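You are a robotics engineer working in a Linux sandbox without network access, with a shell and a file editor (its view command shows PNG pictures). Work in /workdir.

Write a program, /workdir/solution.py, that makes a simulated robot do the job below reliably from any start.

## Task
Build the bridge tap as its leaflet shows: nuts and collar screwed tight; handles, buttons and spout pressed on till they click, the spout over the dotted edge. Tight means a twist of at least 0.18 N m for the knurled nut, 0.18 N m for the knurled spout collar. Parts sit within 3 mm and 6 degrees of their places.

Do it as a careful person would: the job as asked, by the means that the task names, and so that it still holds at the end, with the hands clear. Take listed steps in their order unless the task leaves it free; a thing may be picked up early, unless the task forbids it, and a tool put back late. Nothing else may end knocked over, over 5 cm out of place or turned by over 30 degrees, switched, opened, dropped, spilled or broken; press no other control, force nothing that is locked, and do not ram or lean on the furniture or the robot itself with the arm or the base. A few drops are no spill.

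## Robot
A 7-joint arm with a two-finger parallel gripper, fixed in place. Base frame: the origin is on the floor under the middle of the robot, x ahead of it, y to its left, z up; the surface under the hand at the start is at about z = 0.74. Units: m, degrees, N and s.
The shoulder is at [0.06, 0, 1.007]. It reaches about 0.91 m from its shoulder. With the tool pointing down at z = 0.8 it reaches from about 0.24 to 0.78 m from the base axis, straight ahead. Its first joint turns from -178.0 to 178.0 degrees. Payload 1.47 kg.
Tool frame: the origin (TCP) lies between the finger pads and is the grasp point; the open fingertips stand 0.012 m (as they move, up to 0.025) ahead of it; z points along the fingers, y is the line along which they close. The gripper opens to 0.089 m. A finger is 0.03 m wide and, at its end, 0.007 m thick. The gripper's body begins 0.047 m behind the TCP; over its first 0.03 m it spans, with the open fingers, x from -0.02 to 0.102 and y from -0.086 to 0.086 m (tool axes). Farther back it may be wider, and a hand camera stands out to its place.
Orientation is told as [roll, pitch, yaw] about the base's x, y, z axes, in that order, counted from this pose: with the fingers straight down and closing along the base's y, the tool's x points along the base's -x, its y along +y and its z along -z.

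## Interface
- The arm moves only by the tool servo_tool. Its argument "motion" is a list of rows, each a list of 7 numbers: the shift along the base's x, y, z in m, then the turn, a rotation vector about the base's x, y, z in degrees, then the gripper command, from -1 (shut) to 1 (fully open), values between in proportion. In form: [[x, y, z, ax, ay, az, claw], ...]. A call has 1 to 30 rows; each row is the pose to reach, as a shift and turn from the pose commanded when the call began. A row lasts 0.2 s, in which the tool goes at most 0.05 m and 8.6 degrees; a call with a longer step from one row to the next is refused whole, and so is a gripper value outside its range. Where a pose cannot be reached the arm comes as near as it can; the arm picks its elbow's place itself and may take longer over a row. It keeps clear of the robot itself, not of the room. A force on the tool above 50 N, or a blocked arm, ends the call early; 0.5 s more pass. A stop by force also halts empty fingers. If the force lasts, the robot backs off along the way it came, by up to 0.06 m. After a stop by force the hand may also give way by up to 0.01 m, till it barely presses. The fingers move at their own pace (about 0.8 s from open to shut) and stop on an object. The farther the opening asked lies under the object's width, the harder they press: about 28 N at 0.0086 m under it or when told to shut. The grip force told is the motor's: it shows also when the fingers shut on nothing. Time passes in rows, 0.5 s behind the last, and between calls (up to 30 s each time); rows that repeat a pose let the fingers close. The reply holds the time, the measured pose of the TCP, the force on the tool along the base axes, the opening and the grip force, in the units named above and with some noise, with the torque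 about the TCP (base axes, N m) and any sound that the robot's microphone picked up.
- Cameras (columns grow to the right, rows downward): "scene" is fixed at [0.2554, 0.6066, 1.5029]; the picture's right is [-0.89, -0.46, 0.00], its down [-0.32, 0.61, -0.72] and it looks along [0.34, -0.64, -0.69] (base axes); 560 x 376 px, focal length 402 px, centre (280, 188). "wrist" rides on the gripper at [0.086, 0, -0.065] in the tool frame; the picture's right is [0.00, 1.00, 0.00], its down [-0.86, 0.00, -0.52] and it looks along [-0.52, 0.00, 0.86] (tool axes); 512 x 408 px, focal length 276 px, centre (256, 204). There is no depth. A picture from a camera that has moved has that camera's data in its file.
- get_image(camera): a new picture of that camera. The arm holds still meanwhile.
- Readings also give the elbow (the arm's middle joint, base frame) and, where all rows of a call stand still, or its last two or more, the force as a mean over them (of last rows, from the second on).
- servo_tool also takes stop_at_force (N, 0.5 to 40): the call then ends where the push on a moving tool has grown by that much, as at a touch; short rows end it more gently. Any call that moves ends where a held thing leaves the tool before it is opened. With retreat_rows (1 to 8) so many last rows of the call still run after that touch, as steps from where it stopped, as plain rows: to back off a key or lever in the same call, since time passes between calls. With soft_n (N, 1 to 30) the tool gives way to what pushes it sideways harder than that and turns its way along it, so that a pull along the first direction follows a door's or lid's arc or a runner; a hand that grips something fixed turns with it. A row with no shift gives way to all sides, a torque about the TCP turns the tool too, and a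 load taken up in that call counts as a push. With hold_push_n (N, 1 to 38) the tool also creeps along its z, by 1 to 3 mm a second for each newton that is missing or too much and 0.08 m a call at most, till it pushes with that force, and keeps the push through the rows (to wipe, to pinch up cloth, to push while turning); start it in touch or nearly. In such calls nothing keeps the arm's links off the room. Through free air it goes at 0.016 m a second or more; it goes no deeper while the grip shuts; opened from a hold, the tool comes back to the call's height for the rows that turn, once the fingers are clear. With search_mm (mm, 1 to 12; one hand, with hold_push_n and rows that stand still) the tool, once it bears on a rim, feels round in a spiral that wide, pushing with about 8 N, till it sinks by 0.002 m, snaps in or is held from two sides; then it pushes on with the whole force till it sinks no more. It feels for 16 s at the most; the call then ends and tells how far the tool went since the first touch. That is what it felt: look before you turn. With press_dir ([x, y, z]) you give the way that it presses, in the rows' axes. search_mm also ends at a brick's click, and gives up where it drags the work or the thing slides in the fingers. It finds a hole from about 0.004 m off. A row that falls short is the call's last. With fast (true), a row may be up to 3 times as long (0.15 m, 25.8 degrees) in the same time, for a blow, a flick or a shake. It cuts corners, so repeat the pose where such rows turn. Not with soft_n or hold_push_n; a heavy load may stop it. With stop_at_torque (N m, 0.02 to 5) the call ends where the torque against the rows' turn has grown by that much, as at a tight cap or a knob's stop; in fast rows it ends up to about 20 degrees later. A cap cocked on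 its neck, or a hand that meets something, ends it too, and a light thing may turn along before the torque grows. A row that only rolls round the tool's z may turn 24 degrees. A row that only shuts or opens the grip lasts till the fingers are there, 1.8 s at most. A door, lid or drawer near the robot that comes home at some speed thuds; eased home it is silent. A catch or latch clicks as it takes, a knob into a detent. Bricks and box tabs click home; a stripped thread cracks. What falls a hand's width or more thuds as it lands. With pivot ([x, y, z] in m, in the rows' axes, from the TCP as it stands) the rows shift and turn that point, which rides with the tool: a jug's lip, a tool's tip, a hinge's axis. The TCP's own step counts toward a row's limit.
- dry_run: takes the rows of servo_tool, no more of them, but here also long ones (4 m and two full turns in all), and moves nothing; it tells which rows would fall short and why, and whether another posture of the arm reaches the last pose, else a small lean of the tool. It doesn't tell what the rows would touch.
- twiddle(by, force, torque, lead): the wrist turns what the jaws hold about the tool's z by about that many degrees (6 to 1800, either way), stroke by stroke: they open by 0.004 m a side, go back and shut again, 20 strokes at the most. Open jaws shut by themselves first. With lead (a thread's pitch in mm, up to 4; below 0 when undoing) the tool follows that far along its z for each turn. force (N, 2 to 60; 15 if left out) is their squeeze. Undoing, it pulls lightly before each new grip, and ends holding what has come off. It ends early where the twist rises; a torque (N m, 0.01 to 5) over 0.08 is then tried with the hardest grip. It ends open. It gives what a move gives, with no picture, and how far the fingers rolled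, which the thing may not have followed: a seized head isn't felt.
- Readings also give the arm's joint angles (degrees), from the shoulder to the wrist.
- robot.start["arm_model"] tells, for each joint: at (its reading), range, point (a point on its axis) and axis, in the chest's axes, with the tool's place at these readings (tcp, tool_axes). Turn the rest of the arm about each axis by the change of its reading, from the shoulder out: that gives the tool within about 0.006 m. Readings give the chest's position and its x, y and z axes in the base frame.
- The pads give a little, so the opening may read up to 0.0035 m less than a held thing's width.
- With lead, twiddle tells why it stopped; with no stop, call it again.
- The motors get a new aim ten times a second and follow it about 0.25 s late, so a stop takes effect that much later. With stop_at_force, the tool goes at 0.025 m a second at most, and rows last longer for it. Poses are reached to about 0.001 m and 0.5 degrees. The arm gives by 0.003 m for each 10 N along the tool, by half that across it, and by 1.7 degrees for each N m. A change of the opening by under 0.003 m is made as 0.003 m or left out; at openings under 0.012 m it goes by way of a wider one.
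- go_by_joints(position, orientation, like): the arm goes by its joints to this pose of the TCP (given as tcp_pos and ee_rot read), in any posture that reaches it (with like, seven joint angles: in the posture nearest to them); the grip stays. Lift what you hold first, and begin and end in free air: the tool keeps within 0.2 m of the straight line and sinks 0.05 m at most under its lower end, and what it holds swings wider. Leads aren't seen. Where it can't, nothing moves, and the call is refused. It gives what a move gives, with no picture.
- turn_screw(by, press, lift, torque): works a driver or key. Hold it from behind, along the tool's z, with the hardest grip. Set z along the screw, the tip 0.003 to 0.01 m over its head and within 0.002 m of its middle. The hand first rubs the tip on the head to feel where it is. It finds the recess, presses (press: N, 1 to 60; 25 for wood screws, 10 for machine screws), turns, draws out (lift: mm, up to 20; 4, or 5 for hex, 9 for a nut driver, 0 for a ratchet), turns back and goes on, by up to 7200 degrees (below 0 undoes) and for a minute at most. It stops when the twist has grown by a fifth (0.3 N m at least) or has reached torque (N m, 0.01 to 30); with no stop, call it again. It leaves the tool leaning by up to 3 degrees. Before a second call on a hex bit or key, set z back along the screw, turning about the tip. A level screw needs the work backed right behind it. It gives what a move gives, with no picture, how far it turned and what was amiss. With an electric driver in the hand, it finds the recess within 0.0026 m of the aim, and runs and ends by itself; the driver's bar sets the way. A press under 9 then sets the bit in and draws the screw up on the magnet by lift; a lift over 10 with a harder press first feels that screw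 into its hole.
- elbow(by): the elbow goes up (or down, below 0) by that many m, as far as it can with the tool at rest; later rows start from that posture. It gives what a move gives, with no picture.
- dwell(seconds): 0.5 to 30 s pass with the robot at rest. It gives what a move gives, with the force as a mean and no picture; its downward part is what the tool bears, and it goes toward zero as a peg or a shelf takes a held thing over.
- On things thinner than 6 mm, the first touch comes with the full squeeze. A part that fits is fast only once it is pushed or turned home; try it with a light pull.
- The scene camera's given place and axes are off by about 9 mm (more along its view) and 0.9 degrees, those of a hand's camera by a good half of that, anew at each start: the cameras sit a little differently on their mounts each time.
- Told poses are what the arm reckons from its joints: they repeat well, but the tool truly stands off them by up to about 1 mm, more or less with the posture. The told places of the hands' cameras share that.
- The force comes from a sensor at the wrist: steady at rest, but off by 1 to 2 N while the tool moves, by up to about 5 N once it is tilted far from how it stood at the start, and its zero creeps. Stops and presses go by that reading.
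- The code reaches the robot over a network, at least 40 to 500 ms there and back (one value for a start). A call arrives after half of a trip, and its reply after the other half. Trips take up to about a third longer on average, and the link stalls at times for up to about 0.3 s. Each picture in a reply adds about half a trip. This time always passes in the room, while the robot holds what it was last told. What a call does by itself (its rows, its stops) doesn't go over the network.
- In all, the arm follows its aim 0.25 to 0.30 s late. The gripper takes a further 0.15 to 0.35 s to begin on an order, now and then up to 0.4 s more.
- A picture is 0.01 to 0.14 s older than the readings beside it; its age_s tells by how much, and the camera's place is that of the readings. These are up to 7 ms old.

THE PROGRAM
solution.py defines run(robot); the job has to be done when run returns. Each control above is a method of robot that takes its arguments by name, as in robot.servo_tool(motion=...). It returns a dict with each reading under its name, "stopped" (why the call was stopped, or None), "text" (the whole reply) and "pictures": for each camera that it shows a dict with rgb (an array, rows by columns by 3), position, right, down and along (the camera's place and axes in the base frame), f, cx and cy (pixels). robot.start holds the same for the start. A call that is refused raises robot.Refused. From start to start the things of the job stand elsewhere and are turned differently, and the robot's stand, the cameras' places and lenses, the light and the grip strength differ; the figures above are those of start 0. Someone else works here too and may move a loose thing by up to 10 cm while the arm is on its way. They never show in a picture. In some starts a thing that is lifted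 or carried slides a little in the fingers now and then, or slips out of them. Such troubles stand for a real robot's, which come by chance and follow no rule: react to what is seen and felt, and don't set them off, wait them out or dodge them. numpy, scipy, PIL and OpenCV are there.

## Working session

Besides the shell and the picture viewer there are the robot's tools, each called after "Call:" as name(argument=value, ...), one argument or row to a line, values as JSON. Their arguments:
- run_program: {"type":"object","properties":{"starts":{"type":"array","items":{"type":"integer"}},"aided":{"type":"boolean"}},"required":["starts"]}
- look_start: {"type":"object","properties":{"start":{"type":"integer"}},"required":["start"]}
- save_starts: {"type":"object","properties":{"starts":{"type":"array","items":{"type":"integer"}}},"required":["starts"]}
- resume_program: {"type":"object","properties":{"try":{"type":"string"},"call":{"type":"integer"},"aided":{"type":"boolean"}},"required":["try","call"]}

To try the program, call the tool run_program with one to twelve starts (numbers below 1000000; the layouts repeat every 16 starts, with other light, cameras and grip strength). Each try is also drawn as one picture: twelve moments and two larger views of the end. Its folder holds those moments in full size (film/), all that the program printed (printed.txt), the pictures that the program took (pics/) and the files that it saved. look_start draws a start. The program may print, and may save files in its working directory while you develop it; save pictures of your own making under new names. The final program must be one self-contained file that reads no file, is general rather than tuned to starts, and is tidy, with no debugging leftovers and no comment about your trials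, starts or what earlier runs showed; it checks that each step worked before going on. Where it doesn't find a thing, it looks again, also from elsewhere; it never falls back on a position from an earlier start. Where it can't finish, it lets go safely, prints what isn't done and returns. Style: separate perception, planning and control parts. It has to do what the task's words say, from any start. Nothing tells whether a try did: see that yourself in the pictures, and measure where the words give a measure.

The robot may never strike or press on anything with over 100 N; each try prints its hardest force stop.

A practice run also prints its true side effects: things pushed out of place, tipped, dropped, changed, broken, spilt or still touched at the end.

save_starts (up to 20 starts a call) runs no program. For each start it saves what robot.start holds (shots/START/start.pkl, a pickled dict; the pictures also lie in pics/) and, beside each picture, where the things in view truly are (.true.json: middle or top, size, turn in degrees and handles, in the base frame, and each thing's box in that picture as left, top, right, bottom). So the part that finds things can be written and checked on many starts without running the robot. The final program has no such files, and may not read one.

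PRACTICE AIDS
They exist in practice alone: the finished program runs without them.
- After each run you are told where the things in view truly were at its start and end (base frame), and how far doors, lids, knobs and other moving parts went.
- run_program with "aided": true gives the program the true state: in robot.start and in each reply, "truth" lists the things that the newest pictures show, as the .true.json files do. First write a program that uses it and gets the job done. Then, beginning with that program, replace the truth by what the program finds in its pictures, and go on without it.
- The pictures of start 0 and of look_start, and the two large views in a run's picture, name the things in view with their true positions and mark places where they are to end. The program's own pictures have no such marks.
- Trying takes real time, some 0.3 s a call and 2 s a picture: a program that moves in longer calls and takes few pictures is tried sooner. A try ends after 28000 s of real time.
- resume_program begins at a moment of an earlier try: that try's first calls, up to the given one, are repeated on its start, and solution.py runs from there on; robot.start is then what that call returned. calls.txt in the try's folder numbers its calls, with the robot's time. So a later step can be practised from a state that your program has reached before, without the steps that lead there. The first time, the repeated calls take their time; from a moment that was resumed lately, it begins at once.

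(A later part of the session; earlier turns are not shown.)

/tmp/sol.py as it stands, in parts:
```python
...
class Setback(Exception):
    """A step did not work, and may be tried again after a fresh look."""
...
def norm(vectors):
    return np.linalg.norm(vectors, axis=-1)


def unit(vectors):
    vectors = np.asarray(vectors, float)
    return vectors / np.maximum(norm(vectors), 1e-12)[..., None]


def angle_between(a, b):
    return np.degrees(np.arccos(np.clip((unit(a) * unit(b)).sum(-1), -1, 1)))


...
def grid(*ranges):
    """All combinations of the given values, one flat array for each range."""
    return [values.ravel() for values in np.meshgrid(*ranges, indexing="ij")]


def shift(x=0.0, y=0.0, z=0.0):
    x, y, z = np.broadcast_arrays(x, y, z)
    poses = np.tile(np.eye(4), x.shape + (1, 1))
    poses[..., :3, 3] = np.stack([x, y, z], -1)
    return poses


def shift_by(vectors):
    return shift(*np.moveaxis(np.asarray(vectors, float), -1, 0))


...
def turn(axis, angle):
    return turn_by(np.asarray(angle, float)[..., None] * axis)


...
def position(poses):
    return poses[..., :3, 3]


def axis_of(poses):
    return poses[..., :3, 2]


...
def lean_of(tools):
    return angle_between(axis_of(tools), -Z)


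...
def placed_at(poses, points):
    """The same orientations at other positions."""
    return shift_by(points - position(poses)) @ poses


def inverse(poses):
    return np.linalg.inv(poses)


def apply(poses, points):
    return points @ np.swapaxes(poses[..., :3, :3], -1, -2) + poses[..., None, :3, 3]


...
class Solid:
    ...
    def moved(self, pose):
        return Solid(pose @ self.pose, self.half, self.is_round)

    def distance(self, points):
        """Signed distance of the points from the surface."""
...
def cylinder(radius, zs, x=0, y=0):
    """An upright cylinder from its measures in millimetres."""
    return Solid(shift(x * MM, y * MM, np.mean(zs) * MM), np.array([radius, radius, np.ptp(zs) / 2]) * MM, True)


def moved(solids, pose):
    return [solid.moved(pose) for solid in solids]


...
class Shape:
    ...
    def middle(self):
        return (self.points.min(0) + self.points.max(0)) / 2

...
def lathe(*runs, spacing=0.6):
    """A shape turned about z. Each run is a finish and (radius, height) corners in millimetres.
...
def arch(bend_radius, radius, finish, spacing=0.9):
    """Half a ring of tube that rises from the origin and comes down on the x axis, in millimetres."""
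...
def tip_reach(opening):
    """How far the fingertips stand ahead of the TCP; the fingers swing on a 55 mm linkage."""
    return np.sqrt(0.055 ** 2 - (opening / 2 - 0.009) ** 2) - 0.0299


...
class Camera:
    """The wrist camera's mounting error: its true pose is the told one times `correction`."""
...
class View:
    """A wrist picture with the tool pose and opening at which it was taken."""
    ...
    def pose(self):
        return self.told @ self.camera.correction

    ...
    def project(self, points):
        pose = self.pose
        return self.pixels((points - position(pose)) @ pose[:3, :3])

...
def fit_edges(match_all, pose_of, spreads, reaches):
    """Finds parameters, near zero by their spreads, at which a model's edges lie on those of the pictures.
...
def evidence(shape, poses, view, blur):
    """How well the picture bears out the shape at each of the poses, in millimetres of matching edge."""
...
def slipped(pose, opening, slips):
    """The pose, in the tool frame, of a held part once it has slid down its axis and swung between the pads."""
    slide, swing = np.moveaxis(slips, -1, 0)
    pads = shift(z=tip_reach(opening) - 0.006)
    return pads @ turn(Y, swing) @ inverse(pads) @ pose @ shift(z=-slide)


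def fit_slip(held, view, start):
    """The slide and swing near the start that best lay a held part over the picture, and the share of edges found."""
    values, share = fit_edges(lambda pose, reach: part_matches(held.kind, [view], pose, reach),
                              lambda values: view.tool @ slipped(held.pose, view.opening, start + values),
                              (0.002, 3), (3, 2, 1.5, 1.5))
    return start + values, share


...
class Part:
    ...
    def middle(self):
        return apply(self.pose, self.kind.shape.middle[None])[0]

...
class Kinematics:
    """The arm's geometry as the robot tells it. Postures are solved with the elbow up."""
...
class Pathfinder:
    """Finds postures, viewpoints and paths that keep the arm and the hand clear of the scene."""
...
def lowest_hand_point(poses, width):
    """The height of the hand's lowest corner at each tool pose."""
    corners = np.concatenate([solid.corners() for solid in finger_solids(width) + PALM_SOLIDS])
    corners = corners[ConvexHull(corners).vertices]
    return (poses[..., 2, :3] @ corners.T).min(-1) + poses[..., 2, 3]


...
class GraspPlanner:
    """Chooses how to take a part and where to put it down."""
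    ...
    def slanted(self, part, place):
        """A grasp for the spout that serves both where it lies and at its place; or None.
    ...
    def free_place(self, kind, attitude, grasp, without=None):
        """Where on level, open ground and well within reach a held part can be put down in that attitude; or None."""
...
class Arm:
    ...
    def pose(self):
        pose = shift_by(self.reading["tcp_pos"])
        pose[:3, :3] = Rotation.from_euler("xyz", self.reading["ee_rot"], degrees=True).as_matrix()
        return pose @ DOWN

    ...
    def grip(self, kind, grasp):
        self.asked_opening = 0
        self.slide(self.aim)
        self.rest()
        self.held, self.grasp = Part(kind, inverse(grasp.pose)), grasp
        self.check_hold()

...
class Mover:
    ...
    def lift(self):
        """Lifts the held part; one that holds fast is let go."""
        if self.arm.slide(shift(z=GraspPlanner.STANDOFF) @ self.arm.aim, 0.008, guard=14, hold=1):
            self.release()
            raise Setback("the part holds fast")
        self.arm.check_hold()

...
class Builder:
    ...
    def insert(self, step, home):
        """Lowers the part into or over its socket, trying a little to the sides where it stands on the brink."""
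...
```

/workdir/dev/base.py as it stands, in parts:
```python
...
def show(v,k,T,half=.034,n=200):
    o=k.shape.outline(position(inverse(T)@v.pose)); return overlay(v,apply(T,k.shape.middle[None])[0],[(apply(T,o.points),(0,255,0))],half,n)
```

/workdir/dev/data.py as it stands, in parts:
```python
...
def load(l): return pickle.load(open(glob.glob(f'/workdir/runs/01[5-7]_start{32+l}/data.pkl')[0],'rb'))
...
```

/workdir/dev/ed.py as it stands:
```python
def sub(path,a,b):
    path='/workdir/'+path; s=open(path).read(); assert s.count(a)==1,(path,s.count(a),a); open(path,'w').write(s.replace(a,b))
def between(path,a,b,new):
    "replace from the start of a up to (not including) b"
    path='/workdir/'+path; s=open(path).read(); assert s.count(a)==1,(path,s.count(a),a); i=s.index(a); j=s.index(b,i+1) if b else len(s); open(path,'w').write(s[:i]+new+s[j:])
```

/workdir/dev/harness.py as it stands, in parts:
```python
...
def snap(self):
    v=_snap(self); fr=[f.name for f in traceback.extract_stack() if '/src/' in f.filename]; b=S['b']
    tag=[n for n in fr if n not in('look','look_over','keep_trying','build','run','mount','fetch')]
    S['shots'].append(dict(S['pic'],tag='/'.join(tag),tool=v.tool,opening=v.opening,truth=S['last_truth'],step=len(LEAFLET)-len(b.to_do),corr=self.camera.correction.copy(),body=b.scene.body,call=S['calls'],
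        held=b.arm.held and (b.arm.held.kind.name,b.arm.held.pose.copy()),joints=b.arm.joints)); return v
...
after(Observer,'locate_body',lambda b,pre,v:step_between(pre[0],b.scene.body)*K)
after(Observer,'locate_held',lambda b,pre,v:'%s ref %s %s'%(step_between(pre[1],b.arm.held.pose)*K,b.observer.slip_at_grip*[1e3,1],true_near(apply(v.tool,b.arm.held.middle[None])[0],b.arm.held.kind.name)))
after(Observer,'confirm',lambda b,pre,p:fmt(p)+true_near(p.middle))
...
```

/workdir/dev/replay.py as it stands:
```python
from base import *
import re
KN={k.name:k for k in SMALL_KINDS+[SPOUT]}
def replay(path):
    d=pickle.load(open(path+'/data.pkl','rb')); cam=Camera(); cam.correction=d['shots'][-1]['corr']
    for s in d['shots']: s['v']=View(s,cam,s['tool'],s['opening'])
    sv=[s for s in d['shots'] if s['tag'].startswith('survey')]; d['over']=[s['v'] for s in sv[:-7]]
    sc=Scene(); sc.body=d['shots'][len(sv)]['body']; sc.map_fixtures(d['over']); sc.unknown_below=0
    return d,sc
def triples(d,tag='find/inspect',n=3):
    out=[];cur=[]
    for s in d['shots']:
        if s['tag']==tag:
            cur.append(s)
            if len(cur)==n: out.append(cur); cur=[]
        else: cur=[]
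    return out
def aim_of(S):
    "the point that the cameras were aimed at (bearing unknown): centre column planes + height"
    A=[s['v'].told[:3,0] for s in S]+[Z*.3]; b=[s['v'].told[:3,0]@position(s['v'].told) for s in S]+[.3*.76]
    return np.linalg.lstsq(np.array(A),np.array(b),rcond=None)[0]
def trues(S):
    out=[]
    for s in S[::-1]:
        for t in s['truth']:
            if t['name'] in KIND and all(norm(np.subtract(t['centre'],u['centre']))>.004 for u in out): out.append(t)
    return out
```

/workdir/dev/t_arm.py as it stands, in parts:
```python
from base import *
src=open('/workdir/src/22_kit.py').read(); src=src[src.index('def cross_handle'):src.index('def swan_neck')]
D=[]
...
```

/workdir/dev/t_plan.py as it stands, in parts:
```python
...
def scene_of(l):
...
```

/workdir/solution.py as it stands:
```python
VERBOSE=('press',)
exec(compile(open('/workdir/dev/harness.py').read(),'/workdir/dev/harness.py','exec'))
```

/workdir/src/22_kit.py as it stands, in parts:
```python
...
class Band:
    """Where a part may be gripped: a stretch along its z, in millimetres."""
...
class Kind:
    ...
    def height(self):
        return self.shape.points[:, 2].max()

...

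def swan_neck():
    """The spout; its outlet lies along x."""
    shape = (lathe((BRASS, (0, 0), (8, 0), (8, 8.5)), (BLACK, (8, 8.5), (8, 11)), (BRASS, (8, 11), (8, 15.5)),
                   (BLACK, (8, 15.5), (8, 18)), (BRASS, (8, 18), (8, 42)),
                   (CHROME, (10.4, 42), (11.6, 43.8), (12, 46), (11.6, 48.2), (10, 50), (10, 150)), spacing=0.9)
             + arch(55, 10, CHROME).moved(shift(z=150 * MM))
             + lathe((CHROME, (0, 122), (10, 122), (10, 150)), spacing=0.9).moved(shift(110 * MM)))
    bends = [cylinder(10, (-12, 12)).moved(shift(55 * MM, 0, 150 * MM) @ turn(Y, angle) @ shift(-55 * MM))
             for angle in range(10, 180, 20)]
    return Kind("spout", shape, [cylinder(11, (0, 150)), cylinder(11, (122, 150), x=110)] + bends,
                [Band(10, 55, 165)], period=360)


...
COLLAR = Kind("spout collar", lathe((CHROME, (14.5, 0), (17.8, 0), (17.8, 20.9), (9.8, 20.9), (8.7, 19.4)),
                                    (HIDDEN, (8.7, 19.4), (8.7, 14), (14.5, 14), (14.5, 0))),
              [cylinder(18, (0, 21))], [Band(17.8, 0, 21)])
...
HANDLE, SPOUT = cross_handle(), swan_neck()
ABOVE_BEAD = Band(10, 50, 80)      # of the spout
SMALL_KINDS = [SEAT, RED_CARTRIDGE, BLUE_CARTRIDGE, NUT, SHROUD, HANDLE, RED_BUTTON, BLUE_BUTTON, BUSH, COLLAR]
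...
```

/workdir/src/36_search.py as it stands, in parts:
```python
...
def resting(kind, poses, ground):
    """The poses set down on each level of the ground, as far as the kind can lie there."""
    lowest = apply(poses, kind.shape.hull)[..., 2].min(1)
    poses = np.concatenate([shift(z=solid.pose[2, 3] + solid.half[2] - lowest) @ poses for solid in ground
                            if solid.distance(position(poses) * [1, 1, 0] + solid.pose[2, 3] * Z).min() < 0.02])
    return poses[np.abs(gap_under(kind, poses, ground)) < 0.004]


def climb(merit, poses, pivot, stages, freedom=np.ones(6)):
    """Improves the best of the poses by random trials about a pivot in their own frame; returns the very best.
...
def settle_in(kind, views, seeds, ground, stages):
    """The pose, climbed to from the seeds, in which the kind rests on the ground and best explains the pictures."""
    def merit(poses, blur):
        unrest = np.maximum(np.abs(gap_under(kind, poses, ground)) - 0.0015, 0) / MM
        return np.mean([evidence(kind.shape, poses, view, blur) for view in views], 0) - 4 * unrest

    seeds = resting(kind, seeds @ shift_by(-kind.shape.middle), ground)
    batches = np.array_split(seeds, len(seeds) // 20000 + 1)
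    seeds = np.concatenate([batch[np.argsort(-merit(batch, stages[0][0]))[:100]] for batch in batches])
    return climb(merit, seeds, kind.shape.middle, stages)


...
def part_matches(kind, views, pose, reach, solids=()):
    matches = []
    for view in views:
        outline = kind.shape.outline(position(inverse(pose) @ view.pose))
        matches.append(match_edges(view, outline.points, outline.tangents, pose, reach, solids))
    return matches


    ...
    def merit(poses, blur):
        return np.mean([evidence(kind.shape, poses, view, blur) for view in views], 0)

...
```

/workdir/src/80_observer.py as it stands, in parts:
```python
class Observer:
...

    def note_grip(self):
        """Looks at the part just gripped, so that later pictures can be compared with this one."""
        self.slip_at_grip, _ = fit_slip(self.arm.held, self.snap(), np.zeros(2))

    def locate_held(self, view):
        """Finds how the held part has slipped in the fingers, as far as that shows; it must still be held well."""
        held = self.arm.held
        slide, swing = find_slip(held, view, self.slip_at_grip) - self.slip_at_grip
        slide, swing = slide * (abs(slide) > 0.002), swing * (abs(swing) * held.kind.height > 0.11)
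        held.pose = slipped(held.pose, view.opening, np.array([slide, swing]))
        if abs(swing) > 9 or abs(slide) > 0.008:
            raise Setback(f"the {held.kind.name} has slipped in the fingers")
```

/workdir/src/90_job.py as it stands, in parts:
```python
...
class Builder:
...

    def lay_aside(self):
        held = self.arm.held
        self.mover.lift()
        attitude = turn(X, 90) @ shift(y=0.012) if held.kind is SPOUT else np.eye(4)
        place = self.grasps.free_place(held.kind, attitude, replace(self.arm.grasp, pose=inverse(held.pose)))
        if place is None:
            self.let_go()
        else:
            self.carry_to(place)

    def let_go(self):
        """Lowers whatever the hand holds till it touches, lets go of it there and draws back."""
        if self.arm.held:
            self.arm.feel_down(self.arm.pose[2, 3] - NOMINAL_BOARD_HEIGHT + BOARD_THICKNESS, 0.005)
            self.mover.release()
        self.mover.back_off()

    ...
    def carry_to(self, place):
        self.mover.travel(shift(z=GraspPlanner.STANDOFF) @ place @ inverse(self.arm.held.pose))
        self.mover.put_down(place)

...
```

```bash
cd /workdir; python3 - <<'E'
import sys; sys.path.insert(0,'/workdir/dev')
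from replay import *
H=pickle.load(open('v/hovers.pkl','rb'))
print(H[0].keys())
for h in H:
    k=h[list(h.keys())[2]]['held'][0]
    if k=='spout': print(h['run'],{a:(b if not isinstance(b,dict) or 'rgb' not in b else '..') for a,b in h.items() if a in('true',)})
E
tail -45 runs/023_start84/log.txt | cut -c1-220
```

```text
dict_keys(['run', 'grip', 'hover', 'true', 'corr'])
020_start50 {'true': {'name': 'swan neck spout', 'centre': [0.584, -0.05, 1.037], 'size': [0.024, 0.134, 0.217], 'yaw': -90.0, 'tilt': 1, 'foot_top_z': [0.928, 1.146]}}
020_start55 {'true': {'name': 'swan neck spout', 'centre': [0.38, -0.45, 1.039], 'size': [0.024, 0.134, 0.217], 'yaw': -135.0, 'tilt': 1, 'foot_top_z': [0.929, 1.148]}}
020_start56 {'true': {'name': 'swan neck spout', 'centre': [0.586, 0.0, 1.039], 'size': [0.024, 0.134, 0.217], 'yaw': -90.0, 'tilt': 1, 'foot_top_z': [0.929, 1.148]}}
021_start72 {'true': {'name': 'swan neck spout', 'centre': [0.585, 0.0, 1.037], 'size': [0.024, 0.134, 0.217], 'yaw': -90.0, 'tilt': 0, 'foot_top_z': [0.928, 1.146]}}
021_start75 {'true': {'name': 'swan neck spout', 'centre': [0.636, -0.1, 1.037], 'size': [0.024, 0.134, 0.217], 'yaw': -90.0, 'tilt': 1, 'foot_top_z': [0.928, 1.146]}}
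021_start76 {'true': {'name': 'swan neck spout', 'centre': [0.586, -0.049, 1.035], 'size': [0.024, 0.134, 0.217], 'yaw': -89.0, 'tilt': 0, 'foot_top_z': [0.926, 1.144]}}
021_start77 {'true': {'name': 'swan neck spout', 'centre': [0.586, -0.15, 1.035], 'size': [0.024, 0.134, 0.217], 'yaw': -90.0, 'tilt': 0, 'foot_top_z': [0.926, 1.144]}}
023_start84 {'true': {'name': 'swan neck spout', 'centre': [0.586, -0.153, 1.034], 'size': [0.024, 0.134, 0.217], 'yaw': -88.0, 'tilt': 4, 'foot_top_z': [0.924, 1.143]}}
023_start89 {'true': {'name': 'swan neck spout', 'centre': [0.585, -0.002, 1.035], 'size': [0.024, 0.134, 0.217], 'yaw': -89.0, 'tilt': 0, 'foot_top_z': [0.926, 1.144]}}
023_start94 {'true': {'name': 'swan neck spout', 'centre': [0.585, -0.05, 1.036], 'size': [0.024, 0.134, 0.217], 'yaw': -90.0, 'tilt': 0, 'foot_top_z': [0.927, 1.145]}}
#1609 3219s feel_down(0.0442, 0.0015) -> True tcp [ 641.7 -141.4 1013.9] w20.0 F[ 0. -1. -1.]
       press tcp [ 641.6 -141.6 1013.9] w20.0 F[ 1. -1.  4.] [0.11, -0.18, -0.02]
       press tcp [ 641.5 -141.9 1013.9] w20.0 F[ 1. -1.  4.] [0.11, -0.18, -0.01]
       press tcp [ 641.8 -142.1 1013.8] w20.0 F[ 1. -1. -1.] [0.12, -0.04, -0.03]
#1612 3223s press(7, 1.0068) ->  tcp [ 641.8 -142.1 1013.8] w20.0 F[ 1. -1. -1.]
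#1617 3231s feel_down(0.0443, 0.0015) -> True tcp [ 641.9 -140.2 1014.1] w20.0 F[ 0. -1. -2.]
       press tcp [ 641.7 -140.3 1014.1] w20.0 F[ 1. -1.  3.] [0.11, -0.16, -0.02]
       press tcp [ 641.7 -140.3 1014.1] w20.0 F[ 1. -1.  3.] [0.13, -0.15, -0.01]
       press tcp [ 642.3 -140.4 1015. ] w20.0 F[ 0. -1. -2.] [0.11, -0.04, -0.01]
#1620 3235s press(7, 1.0068) ->  tcp [ 642.3 -140.4 1015. ] w20.0 F[ 0. -1. -2.]
#1625 3243s feel_down(0.0440, 0.0015) -> True tcp [ 639.4 -139.6 1013.8] w20.0 F[ 0. -1. -2.]
       press tcp [ 639.3 -140.4 1013.7] w20.0 F[ 1. -1.  3.] [0.06, -0.18, -0.02]
       press tcp [ 639.2 -140.4 1013.7] w20.0 F[ 1. -1.  3.] [0.07, -0.18, 0.0]
       press tcp [ 639.9 -139.7 1015. ] w20.0 F[ 0. -1. -2.] [0.11, -0.05, 0.0]
#1628 3247s press(7, 1.0068) ->  tcp [ 639.9 -139.7 1015. ] w20.0 F[ 0. -1. -2.]
#1633 3255s feel_down(0.0440, 0.0015) -> True tcp [ 638.5 -140.7 1013.8] w20.0 F[ 0. -1. -2.]
       press tcp [ 638.1 -140.8 1013.8] w20.0 F[ 1. -1.  3.] [0.08, -0.12, -0.02]
       press tcp [ 638.1 -140.9 1013.8] w20.0 F[ 1. -1.  3.] [0.07, -0.12, 0.0]
       press tcp [ 638.6 -140.4 1016.1] w20.0 F[ 0. -1. -2.] [0.11, -0.08, 0.0]
#1636 3259s press(7, 1.0068) ->  tcp [ 638.6 -140.4 1016.1] w20.0 F[ 0. -1. -2.]
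#1640 3265s feel_down(0.0439, 0.0015) -> True tcp [ 638.1 -141.9 1013.6] w20.0 F[ 0. -1. -2.]
       press tcp [ 637.7 -141.9 1013.7] w20.0 F[ 1. -2.  3.] [-0.03, -0.14, 0.01]
       press tcp [ 637.7 -141.9 1013.7] w20.0 F[ 1. -2.  4.] [-0.03, -0.13, 0.01]
       press tcp [ 637.8 -142.2 1016. ] w20.0 F[ 0. -1. -2.] [0.11, -0.05, -0.02]
#1643 3270s press(7, 1.0068) ->  tcp [ 637.8 -142.2 1016. ] w20.0 F[ 0. -1. -2.]
#1648 3277s feel_down(0.0435, 0.0015) -> True tcp [ 638.9 -143.6 1013.4] w20.0 F[ 0. -1. -2.]
       press tcp [ 638.8 -143.7 1013.4] w20.0 F[ 1. -1.  3.] [0.09, -0.06, -0.01]
       press tcp [ 638.8 -143.8 1013.4] w20.0 F[ 1. -1.  3.] [0.1, -0.05, -0.02]
       press tcp [ 638.8 -143.9 1015.6] w20.0 F[ 0. -1. -2.] [0.1, -0.06, -0.01]
#1651 3282s press(7, 1.0068) ->  tcp [ 638.8 -143.9 1015.6] w20.0 F[ 0. -1. -2.]
#1656 3289s feel_down(0.0439, 0.0015) -> True tcp [ 640.5 -144.2 1013.4] w20.0 F[ 0. -1. -2.]
       press tcp [ 639.5 -144.7 1013.4] w20.0 F[ 1. -1.  3.] [0.07, -0.09, -0.01]
       press tcp [ 639.5 -144.7 1013.4] w20.0 F[ 1. -1.  3.] [0.06, -0.06, -0.03]
       press tcp [ 639.9 -144.3 1016.3] w20.0 F[ 0. -1. -2.] [0.11, -0.05, -0.03]
#1659 3294s press(7, 1.0068) ->  tcp [ 639.9 -144.3 1016.3] w20.0 F[ 0. -1. -2.]
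#1664 3302s feel_down(0.0444, 0.0015) -> True tcp [ 641.6 -143.7 1013.7] w20.0 F[ 0. -1. -2.]
       press tcp [ 641.5 -143.7 1013.7] w20.0 F[ 2. -1.  3.] [0.08, -0.22, -0.03]
       press tcp [ 641.5 -143.7 1013.4] w20.0 F[ 1. -1.  3.] [0.08, -0.21, -0.02]
       press tcp [ 641.5 -143.8 1014.6] w20.0 F[ 0. -1. -2.] [0.1, -0.06, -0.02]
#1667 3306s press(7, 1.0068) ->  tcp [ 641.5 -143.8 1014.6] w20.0 F[ 0. -1. -2.]
trying again, as the spout won't go on
#1670 3314s feel_down(0.3244, 0.0050) -> True tcp [ 641.7 -143.8 1013.5] w20.0 F[ 0. -1. -2.]
#1681 3330s examine(spout, [ 640.3 -150.7  847.1] t0 y180, 0.0440) ->  
#1733 3415s inspect(<spout [ 670.4 -123.7  819.2] tilt 95 einf>) !! the spout is not to be found | tcp [ 673.8 -127.7 1001.4] w88.4 F[-1. -0.  0.]
stopped, as the spout is not to be found; not done: spout (middle)
```

```bash
cd /workdir; cat > dev/t_x.py <<'E'
from replay import *
H=[h for h in pickle.load(open('v/hovers.pkl','rb')) if h['hover']['held'][0]=='spout']
ims=[]
for h in H:
    cam=Camera(); cam.correction=h['corr']; s=h['hover']; v=View(s,cam,s['tool'],s['opening']); P=v.tool@s['held'][1]
    d=np.array(h['true']['centre'])-apply(P,SPOUT.shape.middle[None])[0]; dz=np.mean(h['true']['foot_top_z'])-apply(P,SPOUT.shape.middle[None])[0][2]
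    print(h['run'],(d*1e3).round(1),round(dz*1e3,1),'foot',P[2,3].round(4),h['true']['foot_top_z'],'sight',angle_between(position(v.pose)-position(P),Z).round(),'dist',norm(position(v.pose)-position(P)).round(3))
    P=shift(z=(d[2]+dz)/2)@P
    e=position(inverse(P)@v.pose); side=unit(np.cross(Z,e))
    a,b=np.meshgrid(np.linspace(-.018,.018,144),np.linspace(.070,-.010,320))
    im=cv2.remap(v.rgb,v.project(apply(P,(a[...,None]*side+b[...,None]*Z).reshape(-1,3))).reshape(320,144,2).astype('f4'),None,cv2.INTER_CUBIC)
    for z in range(0,70,10): cv2.line(im,(0,int((70-z)*4)),(12,int((70-z)*4)),(0,255,0))
    ims.append(cv2.resize(im,None,fx=1.5,fy=1.5,interpolation=cv2.INTER_CUBIC))
cv2.imwrite('v/a.png',np.vstack([np.hstack(ims[:5]),np.hstack(ims[5:])])[...,::-1])
print(SPOUT.shape.middle)
E
OMP_NUM_THREADS=1 python3 dev/t_x.py
```

```text
020_start50 [-0.8 -0.7  1.8] 1.8 foot 0.9277 [0.928, 1.146] sight 51.0 dist 0.162
020_start55 [0.3 0.3 4.5] 4.0 foot 0.927 [0.929, 1.148] sight 48.0 dist 0.149
020_start56 [0.  0.1 5.1] 4.6 foot 0.9264 [0.929, 1.148] sight 52.0 dist 0.163
021_start72 [-0.2  1.   2. ] 2.0 foot 0.9274 [0.928, 1.146] sight 51.0 dist 0.162
021_start75 [-0.2 -0.1  2.2] 2.2 foot 0.9271 [0.928, 1.146] sight 45.0 dist 0.151
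021_start76 [-0.2  0.8 -0.1] -0.1 foot 0.9275 [0.926, 1.144] sight 51.0 dist 0.155
021_start77 [0.3 0.5 1.1] 1.1 foot 0.9263 [0.926, 1.144] sight 42.0 dist 0.192
023_start84 [-0.6 -2.5 -0.5] -1.0 foot 0.9271 [0.924, 1.143] sight 41.0 dist 0.179
023_start89 [-0.1 -1.5  1.1] 1.1 foot 0.9265 [0.926, 1.144] sight 37.0 dist 0.174
023_start94 [0.  0.2 1.5] 1.5 foot 0.9268 [0.927, 1.145] sight 50.0 dist 0.15
[0.054 0.    0.107]
```

View /workdir/v/a.png

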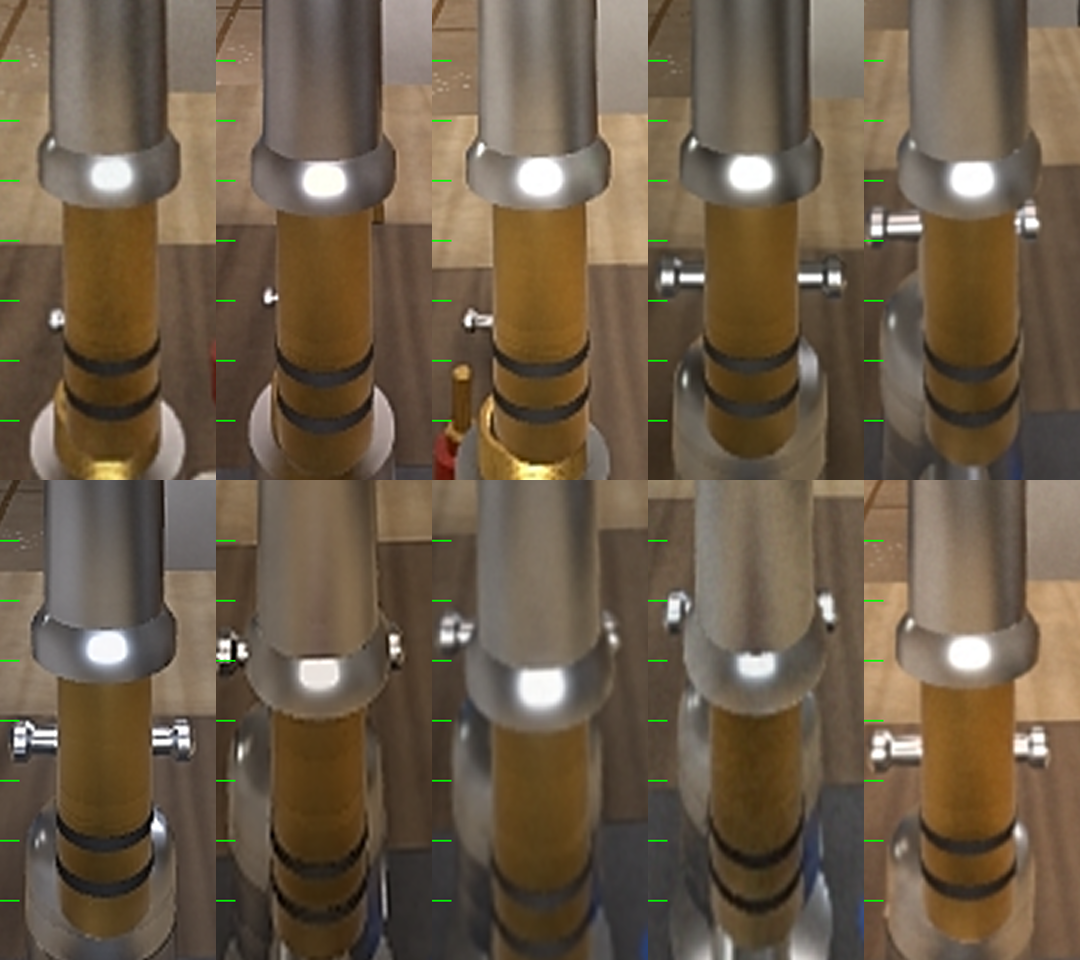

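```bash
cd /workdir; grep -h -i "swan" runs/023_start89/*.txt | head -5 | cut -c1-250; python3 - <<'E'
import sys; sys.path.insert(0,'/workdir/dev')
from ed import *
between('src/22_kit.py','def swan_neck():','    bends = [','''def spigot(top):
    """The spout's lower end, with its two O-rings and its bead, up to that height."""
    return lathe((BRASS, (0, 0), (7.6, 0), (8, 1), (8, 6.8)), (BLACK, (8.2, 6.8), (8.2, 9)), (BRASS, (8, 9), (8, 13.8)),
                 (BLACK, (8.2, 13.8), (8.2, 16)), (BRASS, (8, 16), (8, 42)),
                 (CHROME, (8, 42), (11, 42), (11.9, 44), (11.9, 47), (10, 51), (10, top)), spacing=0.9)


def swan_neck():
    """The spout; its outlet lies along x."""
    shape = (spigot(152) + arch(55, 10, CHROME).moved(shift(z=152 * MM))
             + lathe((CHROME, (0, 124), (10, 124), (10, 152)), spacing=0.9).moved(shift(110 * MM)))
''')
sub('src/22_kit.py','shift(55 * MM, 0, 150 * MM)','shift(55 * MM, 0, 152 * MM)')
sub('src/22_kit.py','[cylinder(11, (0, 150)), cylinder(11, (122, 150), x=110)]','[cylinder(11, (0, 152)), cylinder(11, (122, 152), x=110)]')
sub('src/22_kit.py','ABOVE_BEAD = Band(10, 50, 80)      # of the spout','SPIGOT = replace(SPOUT, shape=spigot(60))      # what the camera sees best of the held spout\nABOVE_BEAD = Band(10, 51, 80)')
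E
cat > dev/t_x.py <<'E'
from replay import *
H=[h for h in pickle.load(open('v/hovers.pkl','rb')) if h['hover']['held'][0]=='spout']
ims=[]
for h in H:
    cam=Camera(); cam.correction=h['corr']; s=h['hover']; v=View(s,cam,s['tool'],s['opening']); held=Part(SPIGOT,s['held'][1])
    starts=np.stack(grid(np.arange(-6, 16) * MM, np.arange(-15, 15.1, .75)), -1)
    sc=evidence(SPIGOT.shape, v.tool @ slipped(held.pose, v.opening, starts), v, 0.0005)
    o=np.argsort(-sc)[:4]; near=fit_slip(held,v,np.zeros(2)); F=[fit_slip(held,v,starts[i]) for i in o]
    print(h['run'],'true foot dz %.1f'%((h['true']['foot_top_z'][0]-(v.tool@held.pose)[2,3])*1e3),'near',near[0]*[1e3,1],'%.2f'%near[1],'|',' '.join('%.0f:(%.1f,%.1f)%.2f'%(sc[i],f[0][0]*1e3,f[0][1],f[1]) for i,f in zip(o,F)))
    b=max(F,key=lambda f:f[1])[0]; ims.append(show(v,SPIGOT,v.tool@slipped(held.pose,v.opening,b),.034,260))
cv2.imwrite('v/a.png',np.vstack([np.hstack(ims[:5]),np.hstack(ims[5:])])[...,::-1])
E
OMP_NUM_THREADS=1 python3 dev/t_x.py
```

```text
    confirm <spout [ 727.7 -264.4  862.1] tilt 0 einf> TRUE swan neck spout d[ 0.3 -0.6  0.9] tilt 0 yaw 0.0
020_start50 true foot dz 0.3 near [-0.257 -0.799] 0.56 | 94:(-0.2,-0.8)0.57 91:(-0.1,-1.1)0.57 90:(3.2,-9.2)0.31 90:(2.9,-8.9)0.33
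020_start55 true foot dz 2.0 near [-0.727  0.493] 0.37 | 99:(-2.2,-0.0)0.54 95:(-2.1,-0.2)0.54 94:(-2.0,-0.2)0.55 92:(-2.2,-0.1)0.53
020_start56 true foot dz 2.6 near [0.12  0.321] 0.27 | 112:(-2.6,-0.8)0.58 108:(-1.3,-2.0)0.51 107:(-3.0,-0.5)0.60 104:(-2.8,-0.6)0.58
021_start72 true foot dz 0.6 near [-0.002 -1.155] 0.26 | 111:(0.8,-2.3)0.31 109:(2.1,-3.1)0.32 108:(-0.3,-1.5)0.31 102:(3.0,-3.7)0.29
021_start75 true foot dz 0.9 near [-0.881  0.672] 0.26 | 89:(-0.2,-1.3)0.51 85:(-0.1,-1.4)0.49 84:(-0.3,-1.2)0.51 75:(0.1,-1.5)0.51
021_start76 true foot dz -1.5 near [ 0.53  -0.498] 0.42 | 108:(1.3,-1.2)0.44 108:(0.7,-0.6)0.42 105:(3.7,-2.8)0.45 100:(0.5,-0.5)0.42
021_start77 true foot dz -0.3 near [ 1.462 -0.488] 0.44 | 78:(8.8,-7.2)0.37 75:(8.4,-7.0)0.34 75:(10.4,-7.8)0.32 75:(9.6,-7.5)0.36
023_start84 true foot dz -3.1 near [-0.03  -0.155] 0.25 | 71:(4.0,1.7)0.38 68:(3.5,1.9)0.40 66:(5.6,1.0)0.35 64:(4.8,0.0)0.35
023_start89 true foot dz -0.5 near [-0.523 -0.056] 0.30 | 58:(7.5,-7.0)0.37 55:(7.7,-7.1)0.38 55:(5.7,-5.6)0.34 55:(8.1,-7.2)0.36
023_start94 true foot dz 0.2 near [ 0.13 -1.11] 0.41 | 118:(0.4,-1.4)0.39 117:(2.8,-3.0)0.33 116:(2.1,-2.6)0.32 116:(0.2,-1.2)0.40
```

View /workdir/v/a.png

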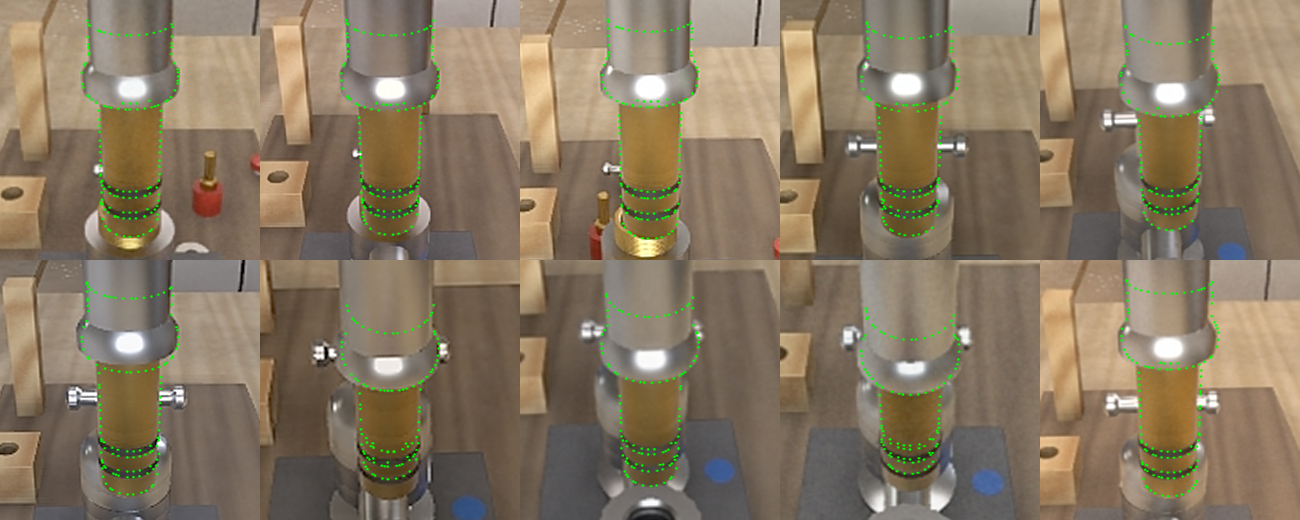

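```bash
cd /workdir; python3 - <<'E'
import sys; sys.path.insert(0,'/workdir/dev')
from ed import *
between('src/36_search.py','def slipped(pose, opening, slips):',None,'''def slipped(pose, opening, slips):
    """The pose, in the tool frame, of a held part once it has slid down its axis and swung between the pads.

    The third measure of a slip, toward one of the pads, only takes up small errors of the camera and the grip.
    """
    slide, swing, aside = np.moveaxis(slips, -1, 0)
    pads = shift(z=tip_reach(opening) - 0.006)
    return shift(y=aside) @ pads @ turn(Y, swing) @ inverse(pads) @ pose @ shift(z=-slide)


def fit_slip(held, view, start):
    """The slip near the start that best lays a held part over the picture, and the share of edges found."""
    kind = SPIGOT if held.kind is SPOUT else held.kind
    values, share = fit_edges(lambda pose, reach: part_matches(kind, [view], pose, reach),
                              lambda values: view.tool @ slipped(held.pose, view.opening, start + values),
                              (0.002, 3, 0.001), (3, 2, 1.5, 1.5))
    return start + values, share


def find_slip(held, view, before):
    """The slip of a held part; a big change from the one before must explain the picture better."""
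    kind, swings = (SPIGOT, np.arange(-24, 25, 0.75)) if held.kind is SPOUT else (held.kind, np.arange(-24, 25, 3))
    changes = np.stack(grid(np.arange(-3, 16) * MM, swings, (-MM, 0, MM)), -1)
    scores = evidence(kind.shape, view.tool @ slipped(held.pose, view.opening, before + changes), view, 0.0005)
    is_small = (np.abs(changes[:, 0]) < 0.0025) & (np.abs(changes[:, 1]) * held.kind.height < 0.3)
    near, far = (max((fit_slip(held, view, before + change) for change in starts), key=lambda fit: fit[1])
                 for starts in ([np.zeros(3), changes[is_small][scores[is_small].argmax()]],
                                changes[np.argsort(-scores)[:3]]))
    return far[0] if far[1] > near[1] + 0.1 else near[0]
''')
E
cat > dev/t_x.py <<'E'
from replay import *
H=[h for h in pickle.load(open('v/hovers.pkl','rb'))]
ims=[]
for h in H:
    cam=Camera(); cam.correction=h['corr']; s=h['hover']; v=View(s,cam,s['tool'],s['opening']); held=Part(KN[s['held'][0]],s['held'][1])
    if held.kind is SPOUT:
        starts=np.stack(grid(np.arange(-3, 16) * MM, np.arange(-15, 15.1, .75),(-MM,0,MM)), -1)
        sc=evidence(SPIGOT.shape, v.tool @ slipped(held.pose, v.opening, starts), v, 0.0005)
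        o=np.argsort(-sc)[:3]; near=fit_slip(held,v,np.zeros(3)); F=[fit_slip(held,v,starts[i]) for i in o]
        b=find_slip(held,v,np.zeros(3))
        print(h['run'],'dz %.1f'%((h['true']['foot_top_z'][0]-(v.tool@held.pose)[2,3])*1e3),'RES',(b*[1e3,1,1e3]).round(1),'near',(near[0]*[1e3,1,1e3]).round(1),'%.2f'%near[1],'|',' '.join('%.0f:(%.1f,%.1f)%.2f'%(sc[i],f[0][0]*1e3,f[0][1],f[1]) for i,f in zip(o,F)))
        ims.append(show(v,SPIGOT,v.tool@slipped(held.pose,v.opening,b),.034,260))
    else:
        g=h['grip']; vg=View(g,cam,g['tool'],g['opening']); ref=fit_slip(held,vg,np.zeros(3))[0]; d=(find_slip(held,v,ref)-ref)*[1e3,1,1e3]
        if abs(d[0])>1.5 or abs(d[1])*held.kind.height>.1: print(h['run'],held.kind.name,d.round(1),h['true']['tilt'])
cv2.imwrite('v/a.png',np.vstack([np.hstack(ims[:5]),np.hstack(ims[5:])])[...,::-1])
E
OMP_NUM_THREADS=1 python3 dev/t_x.py
```

```text
020_start50 dz 0.3 RES [-0.3 -0.8 -0.3] near [-0.3 -0.8 -0.3] 0.61 | 94:(1.5,-2.3)0.45 94:(-0.3,-0.8)0.62 92:(-0.2,-1.0)0.63
020_start55 dz 2.0 RES [-2.2  0.  -0.1] near [-0.5  0.3  0.2] 0.35 | 99:(-2.2,0.0)0.54 95:(-2.0,-0.2)0.52 94:(-2.0,-0.2)0.53
020_start56 dz 2.6 RES [-2.7 -0.7 -0.1] near [0.1 0.2 0.1] 0.33 | 112:(-2.7,-0.8)0.58 108:(-1.3,-2.0)0.54 107:(-3.0,-0.4)0.60
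021_start72 dz 0.6 RES [-0.3 -1.2  0.8] near [-0.3 -1.2  0.8] 0.60 | 117:(-0.0,-1.5)0.59 115:(0.1,-1.5)0.60 114:(-0.1,-1.4)0.60
021_start75 dz 0.9 RES [-0.4 -1.2  0.1] near [-1.1  0.9  0.4] 0.36 | 89:(-0.3,-1.3)0.50 85:(-0.2,-1.3)0.48 84:(-0.4,-1.2)0.52
021_start76 dz -1.5 RES [ 0.8 -0.7  0.5] near [ 0.7 -0.6  0.5] 0.61 | 108:(0.9,-0.8)0.62 108:(0.8,-0.7)0.62 105:(3.4,-2.4)0.48
021_start77 dz -0.3 RES [ 1.9 -0.7  0.9] near [ 1.6 -0.5  0.8] 0.58 | 82:(1.9,-0.7)0.59 79:(2.3,-0.9)0.60 78:(8.8,-7.3)0.33
023_start84 dz -3.1 RES [4.  1.6 0.1] near [ 0.3 -0.3 -0.1] 0.24 | 71:(4.0,1.6)0.45 68:(3.5,1.9)0.43 66:(5.0,0.9)0.39
023_start89 red cartridge [-1.7  0.9 -0.2] 0
023_start89 dz -0.5 RES [ 0.8 -1.6  0.1] near [ 0.3 -1.   0.3] 0.42 | 58:(7.2,-6.8)0.37 55:(7.6,-7.0)0.38 55:(5.7,-5.7)0.36
023_start90 blue cartridge [-1.7  1.3  0.5] 0
023_start94 red button [-1.7 -4.1 -0.3] 0
023_start94 dz 0.2 RES [ 0.3 -1.2  0.7] near [ 0.3 -1.2  0.7] 0.62 | 118:(0.3,-1.3)0.63 118:(0.3,-1.3)0.59 117:(0.3,-1.2)0.59
```

```bash
cd /workdir; python3 - <<'E'
import sys; sys.path.insert(0,'/workdir/dev')
from ed import *
sub('src/22_kit.py','''(8, 1), (8, 6.8)), (BLACK, (8.2, 6.8), (8.2, 9)), (BRASS, (8, 9), (8, 13.8)),
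                 (BLACK, (8.2, 13.8), (8.2, 16)), (BRASS, (8, 16), (8, 42)),
                 (CHROME, (8, 42), (11, 42), (11.9, 44), (11.9, 47), (10, 51), (10, top)), spacing=0.9)''',
'''(8, 1), (8, 8.8)), (BLACK, (8.2, 8.8), (8.2, 11)),
                 (BRASS, (8, 11), (8, 15.8)), (BLACK, (8.2, 15.8), (8.2, 18)), (BRASS, (8, 18), (8, 43.5)),
                 (CHROME, (8, 43.5), (11, 43.5), (11.9, 45.5), (11.9, 48.5), (10, 52), (10, top)), spacing=0.9)''')
sub('src/22_kit.py','Band(10, 51, 80)','Band(10, 52, 80)')
E
sed -i 's/^    else:$/    elif 0:/' dev/t_x.py; OMP_NUM_THREADS=1 python3 dev/t_x.py
```

```text
020_start50 dz 0.3 RES [ 1.  -0.1 -0.3] near [ 1.  -0.1 -0.3] 0.61 | 92:(1.1,-0.3)0.60 91:(4.1,-8.1)0.35 89:(1.1,-0.2)0.60
020_start55 dz 2.0 RES [-0.8  0.4  0. ] near [-0.8  0.4  0. ] 0.53 | 99:(-0.8,0.4)0.53 97:(-0.9,0.6)0.51 94:(-0.7,0.3)0.56
020_start56 dz 2.6 RES [-1.4 -0.   0.1] near [0.2 0.5 0. ] 0.38 | 107:(0.5,-2.0)0.55 103:(0.3,-1.8)0.54 102:(0.2,-1.7)0.54
021_start72 dz 0.6 RES [ 1.  -0.6  0.8] near [ 1.  -0.6  0.8] 0.54 | 101:(1.4,-1.0)0.54 97:(5.8,-9.0)0.37 95:(1.3,-1.0)0.54
021_start75 dz 0.9 RES [ 0.9 -0.7  0.2] near [ 0.9 -0.7  0.2] 0.49 | 79:(2.4,-3.1)0.34 72:(2.0,-2.6)0.34 71:(1.9,-2.5)0.33
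021_start76 dz -1.5 RES [1.9 0.  0.7] near [ 0.5 -0.5  0.5] 0.44 | 86:(6.7,-7.8)0.34 82:(3.8,-1.4)0.50 81:(5.4,-2.7)0.40
021_start77 dz -0.3 RES [ 1.  -0.3  1. ] near [0.2 0.1 0.8] 0.42 | 85:(11.6,-8.1)0.34 85:(10.4,-7.0)0.33 83:(9.8,-6.7)0.36
023_start84 dz -3.1 RES [ 2.5 -0.2 -0.3] near [-0.1 -0.5  0. ] 0.27 | 65:(10.4,-3.6)0.29 64:(9.8,-3.3)0.29 64:(12.6,-4.4)0.23
023_start89 dz -0.5 RES [ 1.9 -1.2  0.2] near [ 1.7 -1.   0.2] 0.55 | 57:(8.5,-6.5)0.38 56:(9.5,-7.2)0.38 54:(10.2,-7.0)0.31
023_start94 dz 0.2 RES [ 1.3 -0.5  0.7] near [ 1.3 -0.5  0.7] 0.57 | 117:(4.6,-3.2)0.39 113:(3.5,-2.3)0.43 110:(4.8,-3.3)0.42
```

```bash
cd /workdir; python3 - <<'E'
import sys; sys.path.insert(0,'/workdir/dev')
from ed import *
sub('src/22_kit.py','''(8, 1), (8, 8.8)), (BLACK, (8.2, 8.8), (8.2, 11)),
                 (BRASS, (8, 11), (8, 15.8)), (BLACK, (8.2, 15.8), (8.2, 18)), (BRASS, (8, 18), (8, 43.5)),
                 (CHROME, (8, 43.5), (11, 43.5), (11.9, 45.5), (11.9, 48.5), (10, 52), (10, top)), spacing=0.9)''','''(8, 1), (8, 6.8)), (BLACK, (8.2, 6.8), (8.2, 9)),
                 (BRASS, (8, 9), (8, 13.8)), (BLACK, (8.2, 13.8), (8.2, 16)), (BRASS, (8, 16), (8, 42)),
                 (CHROME, (8, 42), (11, 42), (11.9, 44), (11.9, 47), (10, 51), (10, top)), spacing=0.9)''')
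sub('src/22_kit.py','Band(10, 52, 80)','Band(10, 51, 80)')
sub('src/36_search.py','''    """The slip of a held part; a big change from the one before must explain the picture better."""''','''    """Like fit_slip, over all likely slips; a big change from the one before must explain the picture better."""''')
sub('src/36_search.py','    return far[0] if far[1] > near[1] + 0.1 else near[0]\n','    return far if far[1] > near[1] + 0.1 else near\n')
between('src/36_search.py','    seeds = resting(kind, seeds @ shift_by(-kind.shape.middle), ground)','    return climb(merit, seeds, kind.shape.middle, stages)','''    batches = (resting(kind, batch @ shift_by(-kind.shape.middle), ground)
               for batch in np.array_split(seeds, len(seeds) // 8000 + 1))
    seeds = np.concatenate([batch[np.argsort(-merit(batch, stages[0][0]))[:100]] for batch in batches if len(batch)])
''')
sub('src/36_search.py','''    poses = np.concatenate([shift(z=solid.pose[2, 3] + solid.half[2] - lowest) @ poses for solid in ground
                            if solid.distance(position(poses) * [1, 1, 0] + solid.pose[2, 3] * Z).min() < 0.02])
''','''    poses = np.concatenate([shift(z=solid.pose[2, 3] + solid.half[2] - lowest) @ poses for solid in ground
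                            if solid.distance(position(poses) * [1, 1, 0] + solid.pose[2, 3] * Z).min() < 0.02])
''')
between('src/80_observer.py','    def note_grip(self):',None,'''    def note_grip(self):
        """Looks at a small part just gripped, so that later pictures can be compared with this one."""
        if self.arm.held.kind is not SPOUT:
            self.slip_at_grip, _ = fit_slip(self.arm.held, self.snap(), np.zeros(3))

    def locate_held(self, view):
        """Finds how the held part has slipped in the fingers, as far as that shows; it must still be held well.

        On the long spout a slide looks much like a swing, so it has to show where it was gripped.
        """
        held = self.arm.held
        if held.kind is SPOUT:
            slip, share = find_slip(held, view, np.zeros(3))
            foot, seen = position(view.tool @ np.array([held.pose, slipped(held.pose, view.opening, slip)]))
            is_well_held = share > 0.3 and norm(np.cross(seen - foot, unit(foot - position(view.pose)))) < 0.0045
            slip *= not is_well_held
        else:
            slip = find_slip(held, view, self.slip_at_grip)[0] - self.slip_at_grip
            slip *= [abs(slip[0]) > 0.002, abs(slip[1]) * held.kind.height > 0.11, 0]
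            is_well_held = abs(slip[0]) < 0.008 and abs(slip[1]) < 9
        held.pose = slipped(held.pose, view.opening, slip)
        if not is_well_held:
            raise Setback(f"the {held.kind.name} has slipped in the fingers")
''')
between('src/90_job.py','    def lay_aside(self):','    def let_go(self):','''    def lay_aside(self):
        """Puts the held part down on free ground: standing if it can be, the spout on its side."""
        held = self.arm.held
        self.mover.lift()
        grasp = replace(self.arm.grasp, pose=inverse(held.pose))
        attitudes = list(turn(X, (90, -90))) if held.kind is SPOUT else [np.eye(4)]
        attitudes.append(placed_at(self.arm.pose @ held.pose, np.zeros(3)))
        for attitude, grasps in product(attitudes, [self.grasps] + self.tight_grasps):
            lowest = apply(attitude, held.kind.shape.hull)[:, 2].min()
            aloft = max(0, lowest + 0.003 - lowest_hand_point(attitude @ grasp.pose, grasp.width))
            place = grasps.free_place(held.kind, shift(z=aloft - lowest) @ attitude, grasp) if aloft < 0.02 else None
            if place is not None:
                return self.carry_to(place)
        self.let_go()

''')
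sub('dev/harness.py',"b.observer.slip_at_grip*[1e3,1]","b.observer.slip_at_grip is not None and b.observer.slip_at_grip*[1e3,1,1e3]")
E
cat > dev/t_y.py <<'E'
from t_plan import *
for l in map(int,sys.argv[1:]):
    d,sc=scene_of(l); kin=Kinematics(d['start']); paths=Pathfinder(kin,sc); gp=GraspPlanner(paths)
    sc.loose=sc.loose[:1]; p=sc.loose[0]; pl=sc.body@shift(z=.095)@turn(Z,180)
    sc.mounted=[Part(HANDLE,shift(0,y*MM,.130)) for y in(90,-90)]+[Part(COLLAR,shift(z=.114))]
    t0=time.time(); g=gp.slanted(p,pl)
    if g is None: print(l,'no direct'); continue
    msg='%d lean %.0f h %.0f %.0fs'%(l,lean_of(g.pose),(position(g.pose)+axis_of(g.pose)*.02)[2]*1e3,time.time()-t0); sc.loose=[]
    for att in turn(X,(90,-90)):
        lowest=apply(att,SPOUT.shape.hull)[:,2].min(); aloft=max(0,lowest+.003-lowest_hand_point(att@g.pose,g.width)); t0=time.time()
        place=gp.free_place(SPOUT,shift(z=aloft-lowest)@att,g) if aloft<.02 else None
        msg+=' | aloft %.0f %s %.0fs'%(aloft*1e3,None if place is None else position(inverse(sc.board)@place@shift_by(SPOUT.shape.middle)).round(2),time.time()-t0)
        if place is not None:
            q=Part(SPOUT,shift(z=-aloft)@place); sc.loose=[q]; g2=gp.slanted(q,pl); msg+=' regrasp %s'%(g2 and lean_of(g2.pose).round()); sc.loose=[]
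    print(msg)
E
OMP_NUM_THREADS=1 python3 dev/t_y.py 0 4 5 7 8 9 10 11 13 15
```

```text
0 lean 45 h 104 3s | aloft 210 None 0s | aloft 14 [-0.17  0.37  0.01] 0s regrasp 45.0
4 lean 45 h 100 2s | aloft 214 None 0s | aloft 10 [-0.13  0.4   0.01] 0s regrasp 45.0
5 lean 45 h 104 1s | aloft 210 None 0s | aloft 14 [-0.1   0.4   0.01] 0s regrasp 45.0
7 lean 30 h 107 2s | aloft 167 None 0s | aloft 10 [-0.15  0.38  0.01] 0s regrasp 45.0
8 lean 30 h 107 3s | aloft 167 None 0s | aloft 10 [-0.18 -0.33  0.01] 0s regrasp 45.0
9 lean 30 h 107 3s | aloft 167 None 0s | aloft 10 [-0.18 -0.33  0.01] 0s regrasp 45.0
10 lean 30 h 105 4s | aloft 6 [0.11 0.49 0.  ] 0s regrasp 30.0 | aloft 171 None 0s
11 lean 45 h 104 1s | aloft 210 None 0s | aloft 14 [-0.18  0.36  0.01] 0s regrasp 45.0
13 lean 45 h 104 2s | aloft 210 None 0s | aloft 14 [-0.13  0.4   0.01] 0s regrasp 45.0
15 lean 45 h 100 3s | aloft 214 None 0s | aloft 10 [-0.16 -0.36  0.01] 0s regrasp 45.0
```

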